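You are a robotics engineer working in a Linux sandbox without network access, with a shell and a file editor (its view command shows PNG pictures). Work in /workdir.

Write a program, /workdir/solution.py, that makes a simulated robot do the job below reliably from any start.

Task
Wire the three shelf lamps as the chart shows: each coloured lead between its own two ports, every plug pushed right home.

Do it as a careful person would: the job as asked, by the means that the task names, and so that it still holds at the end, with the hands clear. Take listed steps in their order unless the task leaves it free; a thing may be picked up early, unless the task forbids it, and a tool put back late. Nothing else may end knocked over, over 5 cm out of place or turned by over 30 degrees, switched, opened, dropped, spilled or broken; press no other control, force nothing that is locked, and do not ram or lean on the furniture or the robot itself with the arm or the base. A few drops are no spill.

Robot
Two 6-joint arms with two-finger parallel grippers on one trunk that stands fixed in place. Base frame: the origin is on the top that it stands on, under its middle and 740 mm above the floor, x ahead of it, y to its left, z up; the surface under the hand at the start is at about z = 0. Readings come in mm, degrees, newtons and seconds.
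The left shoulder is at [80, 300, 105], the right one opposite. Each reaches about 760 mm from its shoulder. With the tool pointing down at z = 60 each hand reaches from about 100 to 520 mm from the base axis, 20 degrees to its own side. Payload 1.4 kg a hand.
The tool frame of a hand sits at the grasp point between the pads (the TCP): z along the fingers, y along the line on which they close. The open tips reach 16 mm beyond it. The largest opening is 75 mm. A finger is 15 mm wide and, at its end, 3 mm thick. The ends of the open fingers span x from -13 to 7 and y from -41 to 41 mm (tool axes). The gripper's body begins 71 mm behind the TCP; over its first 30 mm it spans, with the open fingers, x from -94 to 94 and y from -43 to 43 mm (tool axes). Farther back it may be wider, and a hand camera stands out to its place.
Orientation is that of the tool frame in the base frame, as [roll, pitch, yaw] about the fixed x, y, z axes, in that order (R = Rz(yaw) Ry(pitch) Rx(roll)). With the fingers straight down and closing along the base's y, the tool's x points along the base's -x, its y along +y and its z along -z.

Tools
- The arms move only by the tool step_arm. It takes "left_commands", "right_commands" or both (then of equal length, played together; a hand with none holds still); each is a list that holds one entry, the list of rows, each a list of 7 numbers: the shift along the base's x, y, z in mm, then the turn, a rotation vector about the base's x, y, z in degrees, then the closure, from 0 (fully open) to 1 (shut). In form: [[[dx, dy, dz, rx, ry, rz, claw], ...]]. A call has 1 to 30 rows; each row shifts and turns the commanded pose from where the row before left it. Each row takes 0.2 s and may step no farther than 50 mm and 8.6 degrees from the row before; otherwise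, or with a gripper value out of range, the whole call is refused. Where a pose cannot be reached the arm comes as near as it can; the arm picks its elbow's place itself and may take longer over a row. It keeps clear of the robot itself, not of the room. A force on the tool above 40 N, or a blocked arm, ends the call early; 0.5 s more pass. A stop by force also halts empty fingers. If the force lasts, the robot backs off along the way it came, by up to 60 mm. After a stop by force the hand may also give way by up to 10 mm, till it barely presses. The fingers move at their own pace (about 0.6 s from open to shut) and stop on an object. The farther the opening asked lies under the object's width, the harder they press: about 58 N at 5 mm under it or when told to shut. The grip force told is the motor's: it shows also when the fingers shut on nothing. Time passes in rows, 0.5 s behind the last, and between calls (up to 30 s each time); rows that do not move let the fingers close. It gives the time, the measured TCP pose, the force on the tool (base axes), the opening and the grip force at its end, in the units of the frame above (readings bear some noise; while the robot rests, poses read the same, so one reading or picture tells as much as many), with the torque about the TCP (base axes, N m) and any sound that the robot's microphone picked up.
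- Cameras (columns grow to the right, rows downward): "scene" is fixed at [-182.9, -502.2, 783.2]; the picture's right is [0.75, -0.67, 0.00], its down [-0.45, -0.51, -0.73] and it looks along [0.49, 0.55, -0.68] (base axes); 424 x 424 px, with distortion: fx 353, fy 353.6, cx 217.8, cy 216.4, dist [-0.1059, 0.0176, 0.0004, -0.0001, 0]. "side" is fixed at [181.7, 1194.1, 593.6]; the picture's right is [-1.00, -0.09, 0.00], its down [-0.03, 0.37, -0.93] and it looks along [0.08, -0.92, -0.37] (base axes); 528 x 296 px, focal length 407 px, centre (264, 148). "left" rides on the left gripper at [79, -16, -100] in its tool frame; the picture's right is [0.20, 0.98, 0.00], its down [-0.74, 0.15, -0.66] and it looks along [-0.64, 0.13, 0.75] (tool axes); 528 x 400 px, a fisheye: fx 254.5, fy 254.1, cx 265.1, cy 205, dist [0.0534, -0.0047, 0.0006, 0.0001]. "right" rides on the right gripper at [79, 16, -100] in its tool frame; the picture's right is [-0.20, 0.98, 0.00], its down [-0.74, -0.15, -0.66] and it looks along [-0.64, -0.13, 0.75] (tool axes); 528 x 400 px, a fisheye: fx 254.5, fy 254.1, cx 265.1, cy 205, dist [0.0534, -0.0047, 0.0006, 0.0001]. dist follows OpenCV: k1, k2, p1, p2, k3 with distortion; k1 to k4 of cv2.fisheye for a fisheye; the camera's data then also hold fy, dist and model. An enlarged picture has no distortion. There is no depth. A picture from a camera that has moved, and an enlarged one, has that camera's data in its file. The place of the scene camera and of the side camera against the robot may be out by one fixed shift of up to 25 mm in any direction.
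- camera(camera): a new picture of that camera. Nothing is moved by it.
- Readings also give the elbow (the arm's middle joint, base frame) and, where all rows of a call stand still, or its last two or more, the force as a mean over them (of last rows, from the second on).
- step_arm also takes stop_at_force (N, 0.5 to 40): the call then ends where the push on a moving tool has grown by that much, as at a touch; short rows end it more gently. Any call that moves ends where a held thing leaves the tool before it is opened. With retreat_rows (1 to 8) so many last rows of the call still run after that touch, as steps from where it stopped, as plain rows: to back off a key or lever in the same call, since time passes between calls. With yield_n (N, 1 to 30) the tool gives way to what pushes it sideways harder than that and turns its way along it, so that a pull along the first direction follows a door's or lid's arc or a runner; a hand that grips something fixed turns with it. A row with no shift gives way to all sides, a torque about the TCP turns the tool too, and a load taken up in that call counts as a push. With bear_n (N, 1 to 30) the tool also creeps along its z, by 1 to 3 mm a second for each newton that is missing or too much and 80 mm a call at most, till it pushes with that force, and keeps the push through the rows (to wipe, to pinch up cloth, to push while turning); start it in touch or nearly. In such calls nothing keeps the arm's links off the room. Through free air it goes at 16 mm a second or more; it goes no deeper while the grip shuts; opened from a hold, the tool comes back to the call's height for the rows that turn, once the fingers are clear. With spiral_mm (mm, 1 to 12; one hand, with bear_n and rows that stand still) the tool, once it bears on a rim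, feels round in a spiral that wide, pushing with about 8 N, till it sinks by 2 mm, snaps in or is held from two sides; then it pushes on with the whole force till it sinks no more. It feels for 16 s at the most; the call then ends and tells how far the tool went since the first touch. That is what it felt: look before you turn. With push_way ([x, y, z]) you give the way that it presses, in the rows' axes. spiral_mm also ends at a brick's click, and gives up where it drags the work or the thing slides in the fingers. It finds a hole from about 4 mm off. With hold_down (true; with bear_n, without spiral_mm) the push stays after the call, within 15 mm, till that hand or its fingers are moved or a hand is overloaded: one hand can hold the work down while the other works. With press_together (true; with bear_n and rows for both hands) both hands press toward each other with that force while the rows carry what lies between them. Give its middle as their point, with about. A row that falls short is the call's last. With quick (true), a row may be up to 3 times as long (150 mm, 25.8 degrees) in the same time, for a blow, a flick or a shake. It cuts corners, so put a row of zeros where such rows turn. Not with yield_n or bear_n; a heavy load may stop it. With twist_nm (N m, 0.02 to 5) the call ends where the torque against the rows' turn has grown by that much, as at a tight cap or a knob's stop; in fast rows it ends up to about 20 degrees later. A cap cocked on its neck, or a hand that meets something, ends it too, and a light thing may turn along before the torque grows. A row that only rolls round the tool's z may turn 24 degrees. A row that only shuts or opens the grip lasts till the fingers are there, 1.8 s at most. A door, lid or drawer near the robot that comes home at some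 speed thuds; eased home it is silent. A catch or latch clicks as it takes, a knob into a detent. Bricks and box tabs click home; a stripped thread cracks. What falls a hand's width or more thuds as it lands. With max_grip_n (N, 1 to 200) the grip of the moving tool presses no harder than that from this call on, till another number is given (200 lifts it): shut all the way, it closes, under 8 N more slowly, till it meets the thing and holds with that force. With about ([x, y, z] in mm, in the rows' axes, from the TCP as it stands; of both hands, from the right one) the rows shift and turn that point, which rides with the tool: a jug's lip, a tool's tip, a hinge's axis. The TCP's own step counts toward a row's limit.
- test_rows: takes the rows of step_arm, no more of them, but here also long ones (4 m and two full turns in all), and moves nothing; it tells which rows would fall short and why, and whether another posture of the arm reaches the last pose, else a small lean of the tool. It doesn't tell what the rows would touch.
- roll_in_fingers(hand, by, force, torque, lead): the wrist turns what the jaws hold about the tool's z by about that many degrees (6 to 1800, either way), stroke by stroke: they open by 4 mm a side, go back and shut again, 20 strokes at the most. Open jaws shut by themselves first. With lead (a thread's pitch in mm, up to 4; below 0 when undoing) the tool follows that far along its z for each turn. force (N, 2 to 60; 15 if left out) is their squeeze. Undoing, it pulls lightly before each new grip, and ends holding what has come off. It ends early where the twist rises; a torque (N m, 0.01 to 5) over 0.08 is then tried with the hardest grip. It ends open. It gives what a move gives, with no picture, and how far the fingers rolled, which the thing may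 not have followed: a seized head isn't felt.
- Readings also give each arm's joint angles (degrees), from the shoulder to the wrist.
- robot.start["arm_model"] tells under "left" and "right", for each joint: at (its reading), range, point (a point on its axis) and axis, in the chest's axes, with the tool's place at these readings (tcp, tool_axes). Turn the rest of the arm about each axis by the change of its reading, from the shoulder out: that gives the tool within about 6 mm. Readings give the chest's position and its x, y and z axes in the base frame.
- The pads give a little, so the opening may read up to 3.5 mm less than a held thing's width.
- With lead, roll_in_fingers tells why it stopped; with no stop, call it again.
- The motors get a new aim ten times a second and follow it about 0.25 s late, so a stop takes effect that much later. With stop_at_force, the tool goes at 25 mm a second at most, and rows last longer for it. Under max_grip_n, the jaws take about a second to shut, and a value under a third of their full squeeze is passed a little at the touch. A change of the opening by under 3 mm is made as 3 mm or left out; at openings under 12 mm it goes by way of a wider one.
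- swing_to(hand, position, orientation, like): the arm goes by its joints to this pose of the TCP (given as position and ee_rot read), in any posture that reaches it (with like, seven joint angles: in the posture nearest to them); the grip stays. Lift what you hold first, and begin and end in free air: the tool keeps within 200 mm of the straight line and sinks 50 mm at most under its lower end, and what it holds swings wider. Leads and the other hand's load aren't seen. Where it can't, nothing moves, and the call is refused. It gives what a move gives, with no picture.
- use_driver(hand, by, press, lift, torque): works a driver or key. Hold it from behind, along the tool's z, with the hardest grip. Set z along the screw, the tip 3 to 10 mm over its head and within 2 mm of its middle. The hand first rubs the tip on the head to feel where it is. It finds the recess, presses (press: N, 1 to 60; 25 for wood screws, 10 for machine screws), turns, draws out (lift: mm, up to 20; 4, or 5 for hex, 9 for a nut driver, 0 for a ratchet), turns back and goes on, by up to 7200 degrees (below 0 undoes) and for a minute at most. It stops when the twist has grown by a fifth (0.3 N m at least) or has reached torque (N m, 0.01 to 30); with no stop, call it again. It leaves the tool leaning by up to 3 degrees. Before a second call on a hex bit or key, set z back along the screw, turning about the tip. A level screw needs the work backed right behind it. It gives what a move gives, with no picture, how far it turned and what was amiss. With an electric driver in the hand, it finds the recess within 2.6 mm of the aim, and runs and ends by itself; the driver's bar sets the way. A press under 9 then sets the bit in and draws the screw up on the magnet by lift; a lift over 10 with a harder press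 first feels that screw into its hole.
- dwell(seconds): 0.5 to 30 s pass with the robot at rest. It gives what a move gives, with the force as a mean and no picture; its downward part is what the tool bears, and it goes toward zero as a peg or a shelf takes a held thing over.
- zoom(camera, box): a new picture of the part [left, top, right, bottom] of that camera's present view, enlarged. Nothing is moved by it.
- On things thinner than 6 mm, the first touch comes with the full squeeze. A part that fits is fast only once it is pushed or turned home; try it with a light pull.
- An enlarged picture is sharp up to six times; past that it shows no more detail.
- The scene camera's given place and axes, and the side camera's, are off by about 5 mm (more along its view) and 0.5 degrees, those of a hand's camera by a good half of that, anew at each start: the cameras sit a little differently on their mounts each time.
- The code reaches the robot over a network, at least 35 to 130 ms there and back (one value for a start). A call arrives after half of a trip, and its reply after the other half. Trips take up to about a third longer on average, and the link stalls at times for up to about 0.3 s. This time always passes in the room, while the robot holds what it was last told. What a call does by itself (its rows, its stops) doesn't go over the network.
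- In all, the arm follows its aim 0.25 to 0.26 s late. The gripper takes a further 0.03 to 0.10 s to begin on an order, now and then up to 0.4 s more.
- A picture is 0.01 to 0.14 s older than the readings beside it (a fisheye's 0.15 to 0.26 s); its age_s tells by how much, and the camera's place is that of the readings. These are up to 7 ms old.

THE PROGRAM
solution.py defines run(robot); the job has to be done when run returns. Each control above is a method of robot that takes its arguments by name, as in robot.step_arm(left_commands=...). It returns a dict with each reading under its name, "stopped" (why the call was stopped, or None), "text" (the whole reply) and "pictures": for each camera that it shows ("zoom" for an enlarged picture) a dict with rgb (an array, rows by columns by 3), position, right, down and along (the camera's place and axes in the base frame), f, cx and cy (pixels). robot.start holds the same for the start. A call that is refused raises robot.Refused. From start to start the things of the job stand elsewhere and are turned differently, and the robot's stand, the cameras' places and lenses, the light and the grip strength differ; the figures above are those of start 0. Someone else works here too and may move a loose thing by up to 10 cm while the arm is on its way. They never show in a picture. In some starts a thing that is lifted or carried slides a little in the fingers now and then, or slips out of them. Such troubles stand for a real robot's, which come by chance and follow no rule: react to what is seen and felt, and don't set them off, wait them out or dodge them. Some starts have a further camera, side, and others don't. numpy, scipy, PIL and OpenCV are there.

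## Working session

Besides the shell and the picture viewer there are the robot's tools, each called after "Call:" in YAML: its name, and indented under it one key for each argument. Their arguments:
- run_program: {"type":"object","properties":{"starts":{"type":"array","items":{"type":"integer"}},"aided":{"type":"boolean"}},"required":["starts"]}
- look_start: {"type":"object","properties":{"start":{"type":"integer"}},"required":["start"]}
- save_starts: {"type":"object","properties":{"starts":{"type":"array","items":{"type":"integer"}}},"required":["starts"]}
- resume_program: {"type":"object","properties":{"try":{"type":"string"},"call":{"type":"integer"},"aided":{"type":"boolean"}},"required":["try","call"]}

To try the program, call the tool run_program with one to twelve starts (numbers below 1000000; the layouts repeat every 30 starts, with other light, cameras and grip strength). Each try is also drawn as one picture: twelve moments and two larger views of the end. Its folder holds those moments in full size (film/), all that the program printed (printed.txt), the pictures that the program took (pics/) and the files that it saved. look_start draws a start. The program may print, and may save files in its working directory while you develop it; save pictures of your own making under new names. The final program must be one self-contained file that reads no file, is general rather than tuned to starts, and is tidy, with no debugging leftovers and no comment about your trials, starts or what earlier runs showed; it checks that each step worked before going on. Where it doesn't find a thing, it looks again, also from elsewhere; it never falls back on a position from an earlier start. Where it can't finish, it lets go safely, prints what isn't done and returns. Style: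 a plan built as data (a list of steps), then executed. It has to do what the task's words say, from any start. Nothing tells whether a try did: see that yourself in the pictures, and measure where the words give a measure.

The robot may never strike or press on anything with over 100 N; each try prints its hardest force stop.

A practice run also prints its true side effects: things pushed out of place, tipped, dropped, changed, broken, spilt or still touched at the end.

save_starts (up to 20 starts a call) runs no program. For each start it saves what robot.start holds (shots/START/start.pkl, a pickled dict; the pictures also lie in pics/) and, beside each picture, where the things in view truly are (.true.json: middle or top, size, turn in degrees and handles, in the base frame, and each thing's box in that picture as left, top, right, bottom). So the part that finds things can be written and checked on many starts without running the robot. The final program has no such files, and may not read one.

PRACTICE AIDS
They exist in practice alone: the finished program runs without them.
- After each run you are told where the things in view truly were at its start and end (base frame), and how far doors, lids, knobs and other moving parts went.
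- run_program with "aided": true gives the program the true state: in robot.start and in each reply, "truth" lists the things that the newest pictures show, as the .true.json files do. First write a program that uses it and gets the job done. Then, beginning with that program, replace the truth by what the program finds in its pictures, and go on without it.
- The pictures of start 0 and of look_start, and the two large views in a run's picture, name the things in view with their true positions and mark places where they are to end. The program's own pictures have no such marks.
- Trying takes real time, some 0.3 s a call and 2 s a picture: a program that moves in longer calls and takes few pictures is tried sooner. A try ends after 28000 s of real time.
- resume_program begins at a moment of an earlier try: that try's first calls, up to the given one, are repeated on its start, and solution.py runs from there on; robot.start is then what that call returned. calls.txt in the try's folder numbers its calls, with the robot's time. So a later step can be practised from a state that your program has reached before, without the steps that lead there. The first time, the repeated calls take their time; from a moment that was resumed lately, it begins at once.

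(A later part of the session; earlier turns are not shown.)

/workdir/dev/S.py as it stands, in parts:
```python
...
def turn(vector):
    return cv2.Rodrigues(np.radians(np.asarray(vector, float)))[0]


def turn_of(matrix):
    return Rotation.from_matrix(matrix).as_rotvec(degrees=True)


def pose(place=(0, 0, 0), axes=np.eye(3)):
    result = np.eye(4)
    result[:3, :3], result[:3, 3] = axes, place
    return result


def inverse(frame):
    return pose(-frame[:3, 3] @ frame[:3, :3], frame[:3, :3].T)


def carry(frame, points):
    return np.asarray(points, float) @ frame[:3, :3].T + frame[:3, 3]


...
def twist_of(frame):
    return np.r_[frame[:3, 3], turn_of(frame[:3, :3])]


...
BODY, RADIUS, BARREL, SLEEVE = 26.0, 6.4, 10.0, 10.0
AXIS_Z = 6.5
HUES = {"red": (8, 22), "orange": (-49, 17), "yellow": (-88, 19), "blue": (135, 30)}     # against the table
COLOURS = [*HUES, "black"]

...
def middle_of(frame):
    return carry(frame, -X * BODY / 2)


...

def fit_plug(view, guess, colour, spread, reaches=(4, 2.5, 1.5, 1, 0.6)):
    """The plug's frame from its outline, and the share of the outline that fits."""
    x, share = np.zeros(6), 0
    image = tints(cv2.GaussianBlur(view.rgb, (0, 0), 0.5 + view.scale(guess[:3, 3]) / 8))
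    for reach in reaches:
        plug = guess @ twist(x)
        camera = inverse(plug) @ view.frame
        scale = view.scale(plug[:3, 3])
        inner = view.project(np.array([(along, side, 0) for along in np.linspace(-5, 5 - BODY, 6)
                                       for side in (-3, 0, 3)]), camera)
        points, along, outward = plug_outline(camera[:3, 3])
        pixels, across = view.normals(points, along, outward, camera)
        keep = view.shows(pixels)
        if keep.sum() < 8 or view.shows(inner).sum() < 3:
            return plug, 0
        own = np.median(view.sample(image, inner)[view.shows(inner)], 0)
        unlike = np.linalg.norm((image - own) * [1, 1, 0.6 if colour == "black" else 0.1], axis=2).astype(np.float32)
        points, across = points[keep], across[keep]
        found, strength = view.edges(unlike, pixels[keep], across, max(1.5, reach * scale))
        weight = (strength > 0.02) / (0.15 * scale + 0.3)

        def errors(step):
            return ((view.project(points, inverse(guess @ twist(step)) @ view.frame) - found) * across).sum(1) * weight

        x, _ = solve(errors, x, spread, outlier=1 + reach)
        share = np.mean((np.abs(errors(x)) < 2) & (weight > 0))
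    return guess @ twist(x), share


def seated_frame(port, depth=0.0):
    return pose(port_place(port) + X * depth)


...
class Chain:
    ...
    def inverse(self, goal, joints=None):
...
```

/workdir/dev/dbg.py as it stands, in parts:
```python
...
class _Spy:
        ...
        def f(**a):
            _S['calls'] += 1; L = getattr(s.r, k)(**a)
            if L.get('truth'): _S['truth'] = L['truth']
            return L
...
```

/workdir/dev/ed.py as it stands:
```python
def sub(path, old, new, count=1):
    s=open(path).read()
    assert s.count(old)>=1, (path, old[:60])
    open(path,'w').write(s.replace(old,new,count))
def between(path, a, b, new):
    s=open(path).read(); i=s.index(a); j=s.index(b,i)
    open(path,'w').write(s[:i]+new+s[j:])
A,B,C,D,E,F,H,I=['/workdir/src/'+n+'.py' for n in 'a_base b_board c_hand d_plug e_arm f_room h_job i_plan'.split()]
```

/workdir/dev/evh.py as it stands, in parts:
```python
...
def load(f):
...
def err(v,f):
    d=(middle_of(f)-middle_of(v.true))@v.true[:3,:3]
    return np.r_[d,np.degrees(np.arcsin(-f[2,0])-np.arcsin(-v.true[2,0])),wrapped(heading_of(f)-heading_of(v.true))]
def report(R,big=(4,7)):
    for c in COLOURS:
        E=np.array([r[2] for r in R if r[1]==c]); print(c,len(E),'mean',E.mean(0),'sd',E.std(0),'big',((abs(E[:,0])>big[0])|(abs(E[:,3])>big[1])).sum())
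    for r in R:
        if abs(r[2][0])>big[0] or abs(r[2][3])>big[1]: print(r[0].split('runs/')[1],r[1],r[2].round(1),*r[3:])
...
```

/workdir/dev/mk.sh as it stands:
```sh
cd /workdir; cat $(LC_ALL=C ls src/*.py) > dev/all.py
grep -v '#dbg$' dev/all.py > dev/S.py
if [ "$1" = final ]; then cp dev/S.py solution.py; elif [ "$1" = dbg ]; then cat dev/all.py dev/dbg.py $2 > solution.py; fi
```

```bash
cd /workdir/dev && cat > t36.py <<'E'
from evh import *
def two(f):
    v=load(f)
    if not v: return
    g=v.p['guess']; out=[]
    kind=f[-5]
    starts=((0, 0, 0), (-5, 0, 0), (5, 0, 0), (0, -3, 0), (0, 0, 10), (0, 0, -10)) if kind=='h' else ((0,0,0),(0,2,10),(0,4,20),(0,1,-10))
    for slide, sink, tilt in starts:
        start = g @ pose((slide - BODY / 2, 0, sink), turn(Y * tilt)) @ pose(X * BODY / 2)
        frame, share = fit_plug(v, start, v.p['colour'], (2, 0.5, 2, 0.01, 3, 1.2) if kind=='h' else (3, 3, 1, 0.01, 3, 5))
        out.append((share,err(v,frame)))
        if out[0][0]>0.8: break
    return f,v.p['colour'],out,err(v,g)
if __name__=='__main__':
    fs=sorted(glob.glob(f'/workdir/runs/02[56]*/*{sys.argv[1]}.pkl'))
    for r in Pool(2).map(two,fs):
        if r and (len(r[2])>1 or abs(r[2][0][1][3])>5): print(r[0].split('runs/')[1][:-4],r[1][:3],'g(%.0f,%.0f)'%(r[3][0],r[3][3]),' '.join('%.2f(%.0f,%.0f)'%(s,e[0],e[3]) for s,e in r[2]))
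E
python t36.py h; echo; python t36.py g
```

```text
025_start0/065h bla g(5,-1) 0.65(5,-1) 0.67(0,1) 0.62(8,-2) 0.45(4,5) 0.68(3,1) 0.50(7,-7)
025_start1/031h ora g(2,-0) 0.87(1,-5)
025_start1/065h bla g(4,-0) 0.29(3,3) 0.30(-0,3) 0.38(7,2) 0.27(3,2) 0.26(4,4) 0.41(6,-5)
025_start1/067h bla g(5,0) 0.58(4,-0) 0.67(1,1) 0.62(7,-2) 0.58(5,-0) 0.61(3,1) 0.55(6,-6)
025_start11/033h red g(1,1) 0.61(-2,-3) 0.67(-4,-2) 0.70(2,-5) 0.89(2,0) 0.80(1,-4) 0.60(1,-6)
025_start11/061h bla g(2,1) 0.65(2,1) 0.53(-1,2) 0.58(6,-1) 0.65(3,0) 0.53(1,1) 0.52(4,-4)
025_start11/069h blu g(2,-1) 0.79(2,-1) 0.83(-1,1) 0.65(9,-2) 0.79(4,-2) 0.87(-0,1) 0.71(4,-9)
025_start21/143h blu g(0,5) 0.67(1,5) 0.67(-1,7) 0.79(3,2) 0.71(1,4) 0.67(-0,7) 0.68(1,3)
025_start25/109h yel g(-5,2) 0.73(-4,-1) 0.72(-5,-1) 0.60(-2,3) 0.73(-4,-1) 0.67(-3,10) 0.73(-3,-3)
025_start25/115h yel g(5,1) 0.76(3,-1) 0.75(1,1) 0.76(6,-2) 0.76(3,-0) 0.77(3,0) 0.80(5,-1)
025_start7/023h ora g(-2,-2) 0.76(-2,-1) 0.82(-3,0) 0.81(0,-2) 0.81(-1,-1) 0.81(-2,-0) 0.80(-3,-16)
026_start11/034h red g(2,1) 0.71(1,-3) 0.64(-2,-2) 0.80(3,-5) 0.89(2,0) 0.81(0,1) 0.78(2,-5)
026_start2/015h ora g(1,0) 0.78(1,-1) 0.76(-1,0) 0.72(4,-3) 0.72(2,-1) 0.72(-1,3) 0.65(2,-3)
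026_start2/060h bla g(4,-0) 0.71(4,-2) 0.71(0,-1) 0.83(7,-4) 0.76(4,-2) 0.78(2,-1) 0.79(5,-3)
026_start3/069h bla g(-1,-1) 0.67(-3,13) 0.82(-8,11) 0.72(5,10) 0.62(-8,10) 0.58(3,15) 0.43(-2,-12)
026_start3/071h bla g(-7,11) 0.82(-5,12)
026_start3/073h bla g(-5,12) 0.74(-2,12) 0.78(-11,12) 0.87(1,13) 0.70(-7,13) 0.64(-2,14) 0.78(-0,12)
026_start3/075h bla g(-3,13) 0.80(-0,15) 0.84(-3,12) 0.82(3,13) 0.35(-4,15) 0.83(1,15) 1.00(2,-0)
026_start3/121h bla g(1,1) 0.80(1,-2) 0.80(-1,-1) 0.77(3,-3) 0.80(2,-2) 0.80(1,-1) 0.80(2,-3)
026_start4/043h bla g(4,-1) 0.70(3,-1) 0.60(-0,1) 0.71(5,-2) 0.70(3,-1) 0.70(1,1) 0.68(4,-5)
026_start4/070h ora g(2,-2) 0.80(2,-3) 1.00(0,0) 0.91(4,-2) 1.00(3,-1) 1.00(2,-0) 1.00(3,-1)
026_start4/078h ora g(-4,3) 0.94(-5,7)
026_start4/109h blu g(4,-1) 0.82(5,-5)
026_start4/123h ora g(6,-12) 0.92(1,7)
026_start4/130h ora g(3,-16) 0.40(1,-18) 0.48(-4,-10) 0.57(7,-15) 0.52(1,-13) 0.97(-0,4) 0.33(1,-19)
026_start4/143h ora g(6,-1) 0.92(4,8)
026_start4/145h ora g(2,8) 0.92(2,8)
026_start4/152h ora g(2,1) 0.79(1,-1) 0.80(-1,0) 0.80(4,-2) 0.79(2,-1) 0.78(0,-0) 0.79(2,-2)
026_start5/032h bla g(1,-0) 0.63(2,-8) 0.78(-2,1) 0.62(5,-10) 0.86(2,-1) 0.84(0,0) 0.53(3,-13)
026_start5/043h bla g(4,0) 0.50(4,0) 0.57(1,2) 0.52(7,-2) 0.45(4,-0) 0.55(3,1) 0.43(6,-5)
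026_start5/075h ora g(-1,-1) 0.76(-1,2) 0.48(-3,-8) 0.73(3,1) 0.58(-0,-10) 0.75(-3,4) 0.86(-0,-2)

025_start0/048g bla g(3,0) 0.59(7,-6) 0.63(5,-4) 0.60(0,25) 0.59(4,-6)
025_start1/064g bla g(1,0) 0.66(4,-1) 0.65(10,-1) 0.59(13,16) 0.61(6,-3)
025_start11/068g blu g(0,0) 0.78(3,-3) 0.72(4,6) 0.70(2,18) 0.76(1,-3)
025_start21/073g ora g(1,-0) 0.80(2,0) 0.80(2,2) 0.78(5,10) 0.80(2,-0)
025_start21/135g blu g(-1,0) 0.80(-2,4) 0.80(-3,4) 0.72(2,11) 0.82(-2,4)
025_start25/076g bla g(-1,0) 0.67(0,-1) 0.34(-8,22) 0.35(-0,22) 0.61(2,-14)
025_start7/086g bla g(1,-0) 0.73(-1,-0) 0.70(-1,1) 0.50(11,23) 0.73(-1,-0)
025_start7/094g yel g(2,-0) 0.78(1,-1) 0.83(1,0) 0.83(8,24) 0.78(1,-2)
025_start7/100g yel g(1,0) 0.77(3,-1) 0.75(3,-0) 0.59(-0,19) 0.77(3,-1)
026_start0/049g bla g(2,0) 0.43(8,-5) 0.45(6,-4) 0.66(-14,21) 0.45(7,-2)
026_start0/057g bla g(5,-5) 0.50(12,-14) 0.77(1,15) 0.16(-7,15) 0.39(9,-16)
026_start0/102g blu g(2,0) 0.26(2,-1) 0.47(-3,8) 0.38(7,21) 0.27(2,-9)
026_start2/059g bla g(1,0) 0.61(4,-0) 0.55(6,7) 0.30(11,21) 0.48(2,-12)
026_start3/051g red g(-2,0) 0.76(-1,-4) 0.73(0,2) 0.61(16,17) 0.75(-2,-5)
026_start3/080g yel g(1,0) 0.74(12,-2) 0.74(-5,13) 0.61(22,20) 0.26(2,-1)
026_start3/090g yel g(1,-0) 0.78(5,-1) 0.82(12,9) 0.79(14,16) 0.68(-0,-4)
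026_start4/039g bla g(1,0) 0.70(7,0) 0.70(7,0) 0.35(3,20) 0.70(6,1)
026_start4/040g bla g(7,0) 0.70(7,0) 0.34(6,-4) 0.57(15,20) 0.70(5,-2)
026_start4/084g ora g(-3,-10) 0.52(-14,-2) 0.92(-2,8) 0.96(-1,9) 0.65(-6,-12)
026_start4/122g ora g(2,-15) 0.59(8,-14) 0.59(7,-10) 0.41(10,5) 0.59(-1,-13)
026_start4/129g ora g(1,-16) 0.52(-8,-12) 0.96(-1,2) 0.94(-1,2) 0.57(-9,-5)
026_start4/140g ora g(-2,-11) 0.80(-16,4) 0.61(6,-2) 0.39(6,10) 0.96(-6,7)
```

```bash
cd /workdir/dev && cat > t37.py <<'E'
from evh import *
def refit(view, guess, colour, spread):
    trials = []
    for (rise, tilt), reaches in product(((0, 0), (-3, 0), (2, 10), (4, 20), (0, -10)), ((1.5, 1, 0.6), (4, 2.5, 1.5, 1, 0.6))):
        frame, share = fit_plug(view, guess @ pose((-BODY / 2, 0, rise), turn(Y * tilt)) @ pose(X * BODY / 2), colour, spread, reaches)
        change = np.r_[carry(inverse(guess), middle_of(frame)) + X * BODY / 2, turn_of(guess[:3, :3].T @ frame[:3, :3])]
        trials.append((share - np.linalg.norm(change * [0.02, 0.01, 0.01, 0, 0.012, 0.005]), frame, share))
    return max(trials, key=lambda trial: trial[0])[1:]
def two(f):
    v=load(f)
    if not v: return
    fr,sh=refit(v,v.p['guess'],v.p['colour'],(2, 0.5, 2, 0.01, 3, 1.2) if f[-5]=='h' else (2, 3, 1, 0.01, 2, 5))
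    return f,v.p['colour'],err(v,fr),round(sh,2),'guess',err(v,v.p['guess']).round(1)
if __name__=='__main__':
    fs=sorted(glob.glob(f'/workdir/runs/02[56]*/*{sys.argv[1]}.pkl'))
    report([r for r in Pool(2).map(two,fs) if r],(6,4.5))
E
time python t37.py h; echo; python t37.py g
```

```text
red 50 mean [1.   0.55 0.21 0.21 0.23] sd [1.22 0.74 0.67 0.85 0.38] big 0
orange 59 mean [ 1.42  0.24  0.07 -0.09 -0.7 ] sd [1.88 1.56 0.96 2.14 1.89] big 4
yellow 57 mean [ 2.93 -0.22 -0.43 -0.65  0.09] sd [1.58 0.68 0.77 0.7  0.64] big 0
blue 60 mean [1.59 0.28 0.18 0.26 0.09] sd [1.51 0.64 0.92 1.35 0.93] big 1
black 56 mean [ 2.64 -0.09 -0.28  0.15  0.6 ] sd [2.44 0.9  0.92 3.29 3.3 ] big 5
025_start1/031h.pkl orange [ 0.4 -0.4  2.1 -5.5 -1.6] 0.89 guess [ 2.5 -0.2  0.3 -0.   0.6]
025_start1/065h.pkl black [6.2 1.1 1.6 9.8 0.7] 0.47 guess [ 4.3  0.5 -0.9 -0.3  1.7]
025_start21/143h.pkl blue [0.3 0.2 2.  5.2 2.6] 0.7 guess [0.4 0.5 2.3 5.1 1.6]
026_start3/069h.pkl black [ 0.4 -2.3 -2.9 11.9 -3.8] 0.88 guess [-0.8 -1.  -0.7 -1.  -0.7]
026_start3/071h.pkl black [-5.5 -0.5 -1.5 12.2 -1.3] 0.82 guess [-7.2  2.  -1.2 10.8  1.3]
026_start3/073h.pkl black [-8.4 -0.9 -1.5 11.9 -1.3] 0.76 guess [-5.5 -0.7 -2.2 11.7 -0.9]
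026_start4/041h.pkl black [ 6.4 -2.8 -0.1 -1.6 -0. ] 0.85 guess [ 7.3 -2.2  0.2  0.1 -0.2]
026_start4/078h.pkl orange [-4.6  1.2 -1.6  6.8 -7.7] 0.94 guess [-4.5  2.3 -0.2  3.3 -4.1]
026_start4/143h.pkl orange [ 4.3 -1.6 -2.4  7.6 -4.7] 0.92 guess [ 6.1 -1.1 -1.  -1.2 -1.2]
026_start4/145h.pkl orange [ 1.5 -1.3 -1.8  7.7 -0.7] 0.95 guess [ 2.2 -1.1 -1.9  7.6  0.7]

red 26 mean [ 0.27  0.75 -0.31  0.27  0.07] sd [1.35 1.22 0.72 0.7  0.46] big 0
orange 37 mean [ 0.3   0.87 -0.82 -0.05 -0.53] sd [2.64 2.14 0.93 3.15 1.96] big 4
yellow 31 mean [ 1.95 -0.49 -0.77 -0.07  0.01] sd [1.65 0.82 0.91 0.93 0.49] big 0
blue 34 mean [ 0.95  0.55 -0.18  0.28  0.15] sd [1.56 0.54 0.75 1.34 1.23] big 0
black 28 mean [ 2.43 -0.18 -0.89  0.52  0.67] sd [1.83 1.11 0.85 3.53 3.82] big 4
025_start21/080g.pkl orange [ 6.2 -0.4 -3.  -5.2 -0. ] 0.98 guess [ 5.6 -0.6 -3.  -5.4  0. ]
025_start25/076g.pkl black [ 0.6 -1.5 -3.8 11.1 -8.2] 0.92 guess [-1.5 -0.4 -0.5  0.  -0.3]
026_start0/057g.pkl black [ 0.9  1.3 -2.9 14.6 13.3] 0.81 guess [ 5.3 -1.6 -4.1 -5.   9.1]
026_start4/039g.pkl black [ 6.2 -1.4 -1.3  0.   1.4] 0.7 guess [ 0.6 -0.1 -0.5  0.   0.1]
026_start4/040g.pkl black [ 6.3 -2.1 -1.5 -0.3  1. ] 0.73 guess [ 7.1 -1.5 -1.6  0.2  1.3]
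026_start4/084g.pkl orange [-2.   4.2 -2.4  8.1 -3.9] 0.94 guess [ -3.5   3.1  -3.2 -10.    3.1]
026_start4/122g.pkl orange [  6.8   5.   -3.3 -14.1   4.3] 0.59 guess [  2.2   3.6  -3.  -15.   -1. ]
026_start4/140g.pkl orange [-6.9  7.8 -1.7  5.4 -4.7] 0.75 guess [ -2.4   3.3  -3.  -11.   -2. ]
real	2m22.172s
user	3m59.364s
sys	0m27.370s
```

```bash
cd /workdir/dev && python - <<'E'
from ed import *
sub(D,'def seated_frame(','''def fit_near_plug(view, guess, colour, spread):
    """As fit_plug, for a plug at the fingers, which is seen from behind and may be tilted.

    The lit back of a black plug hardly shows, which looks like a tilt; so that needs more to speak for it.
    """
    doubt, trials = 3 if colour == "black" else 1, []
    for (rise, tilt), reaches in product(((0, 0), (-3, 0), (2, 10), (4, 20), (0, -10)), (PLUG_REACHES[2:], PLUG_REACHES)):
        start = guess @ pose((-BODY / 2, 0, rise), turn(Y * tilt)) @ pose(X * BODY / 2)
        frame, share = fit_plug(view, start, colour, np.divide(spread, (1, 1, 1, 1, doubt, 1)), reaches)
        change = twist_of(pose(X * BODY / 2) @ inverse(guess) @ frame @ pose(-X * BODY / 2))
        trials.append((share - np.linalg.norm(change * [0.02, 0.01, 0.01, 0, 0.012 * doubt, 0.005]), frame, share))
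        if trials[-1][0] > 0.88:
            break
    return max(trials, key=lambda trial: trial[0])[1:]


def seated_frame(''')
sub(D,'reaches=(4, 2.5, 1.5, 1, 0.6)):','reaches=PLUG_REACHES):')
sub(D,'AXIS_Z = 6.5\n','AXIS_Z = 6.5\nPLUG_REACHES = (4, 2.5, 1.5, 1, 0.6)        # how far the edges of a plug are looked for, round by round\n')
E
cd .. && sh dev/mk.sh && cd dev && sed -i 's/fr,sh=refit(/fr,sh=fit_near_plug(/; s/(2, 3, 1, 0.01, 2, 5)/(2, 3, 1, 0.01, 2.5, 5)/' t37.py && time python t37.py h; python t37.py g
```

```text
red 50 mean [ 1.42  0.61  0.03 -0.11  0.17] sd [1.09 0.74 0.69 0.72 0.37] big 0
orange 59 mean [ 1.55  0.23  0.02 -0.16 -0.68] sd [1.92 1.56 0.97 2.17 1.89] big 4
yellow 57 mean [ 3.01 -0.23 -0.47 -0.72  0.1 ] sd [1.56 0.67 0.72 0.6  0.64] big 0
blue 60 mean [1.37 0.25 0.23 0.39 0.12] sd [1.38 0.63 0.89 1.26 0.98] big 1
black 56 mean [ 2.51 -0.1  -0.36  0.02  0.67] sd [2.6  0.95 1.01 2.91 3.25] big 5
025_start1/031h.pkl orange [ 0.4 -0.4  2.1 -5.5 -1.6] 0.89 guess [ 2.5 -0.2  0.3 -0.   0.6]
025_start21/143h.pkl blue [0.3 0.2 2.  5.2 2.6] 0.7 guess [0.4 0.5 2.3 5.1 1.6]
026_start0/058h.pkl black [ 6.7  2.7  0.1 -3.4 16. ] 0.95 guess [ 5.5  1.2 -2.4 -5.8 16.2]
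026_start3/071h.pkl black [-8.6 -0.6 -0.8 12.1 -0.1] 0.74 guess [-7.2  2.  -1.2 10.8  1.3]
026_start3/073h.pkl black [-5.9 -0.9 -2.   9.6 -0.2] 0.82 guess [-5.5 -0.7 -2.2 11.7 -0.9]
026_start3/075h.pkl black [ 1.8 -1.4 -2.7 12.5 -1.8] 0.89 guess [-2.6 -1.4 -1.9 12.7 -0.9]
026_start4/034h.pkl black [ 6.6  0.4 -2.6 -3.2 -0.6] 0.95 guess [ 4.6 -0.3 -1.  -5.7 -2.4]
026_start4/078h.pkl orange [-4.6  1.2 -1.6  6.8 -7.7] 0.94 guess [-4.5  2.3 -0.2  3.3 -4.1]
026_start4/143h.pkl orange [ 4.3 -1.6 -2.4  7.6 -4.7] 0.92 guess [ 6.1 -1.1 -1.  -1.2 -1.2]
026_start4/145h.pkl orange [ 1.4 -1.1 -1.9  8.1  0.3] 0.92 guess [ 2.2 -1.1 -1.9  7.6  0.7]
red 26 mean [ 0.15  0.74 -0.26  0.41  0.11] sd [1.43 1.22 0.78 0.56 0.42] big 0
orange 37 mean [ 0.47  0.78 -0.87 -0.29 -0.42] sd [2.04 1.92 1.12 3.09 2.02] big 2
yellow 31 mean [ 2.06 -0.52 -0.84 -0.31  0.09] sd [1.63 0.8  0.93 0.86 0.46] big 0
blue 34 mean [ 1.1   0.55 -0.13  0.26  0.22] sd [1.7  0.56 0.83 1.3  1.17] big 0
black 28 mean [ 2.95 -0.11 -0.87 -0.61  1.06] sd [2.34 1.13 0.65 1.47 3.7 ] big 5
025_start1/064g.pkl black [ 6.5 -0.8 -1.4 -0.5  1.1] 0.75 guess [ 1.4 -0.1 -0.5  0.   0.1]
026_start0/057g.pkl black [ 8.8  1.9 -2.6 -6.1 15.2] 0.54 guess [ 5.3 -1.6 -4.1 -5.   9.1]
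026_start4/039g.pkl black [ 6.6 -1.4 -1.4  0.4  1.2] 0.7 guess [ 0.6 -0.1 -0.5  0.   0.1]
026_start4/040g.pkl black [ 6.6 -2.1 -1.5  0.2  0.8] 0.7 guess [ 7.1 -1.5 -1.6  0.2  1.3]
026_start4/084g.pkl orange [-2.   4.2 -2.4  8.1 -3.9] 0.94 guess [ -3.5   3.1  -3.2 -10.    3.1]
026_start4/122g.pkl orange [  1.7   5.7  -3.3 -15.6   5.6] 0.54 guess [  2.2   3.6  -3.  -15.   -1. ]
026_start5/039g.pkl black [ 6.1 -1.9 -0.8  0.5  0.5] 0.91 guess [ 1.7 -0.8 -0.5  0.   0. ]
real	0m44.528s
user	1m1.514s
sys	0m10.264s
```

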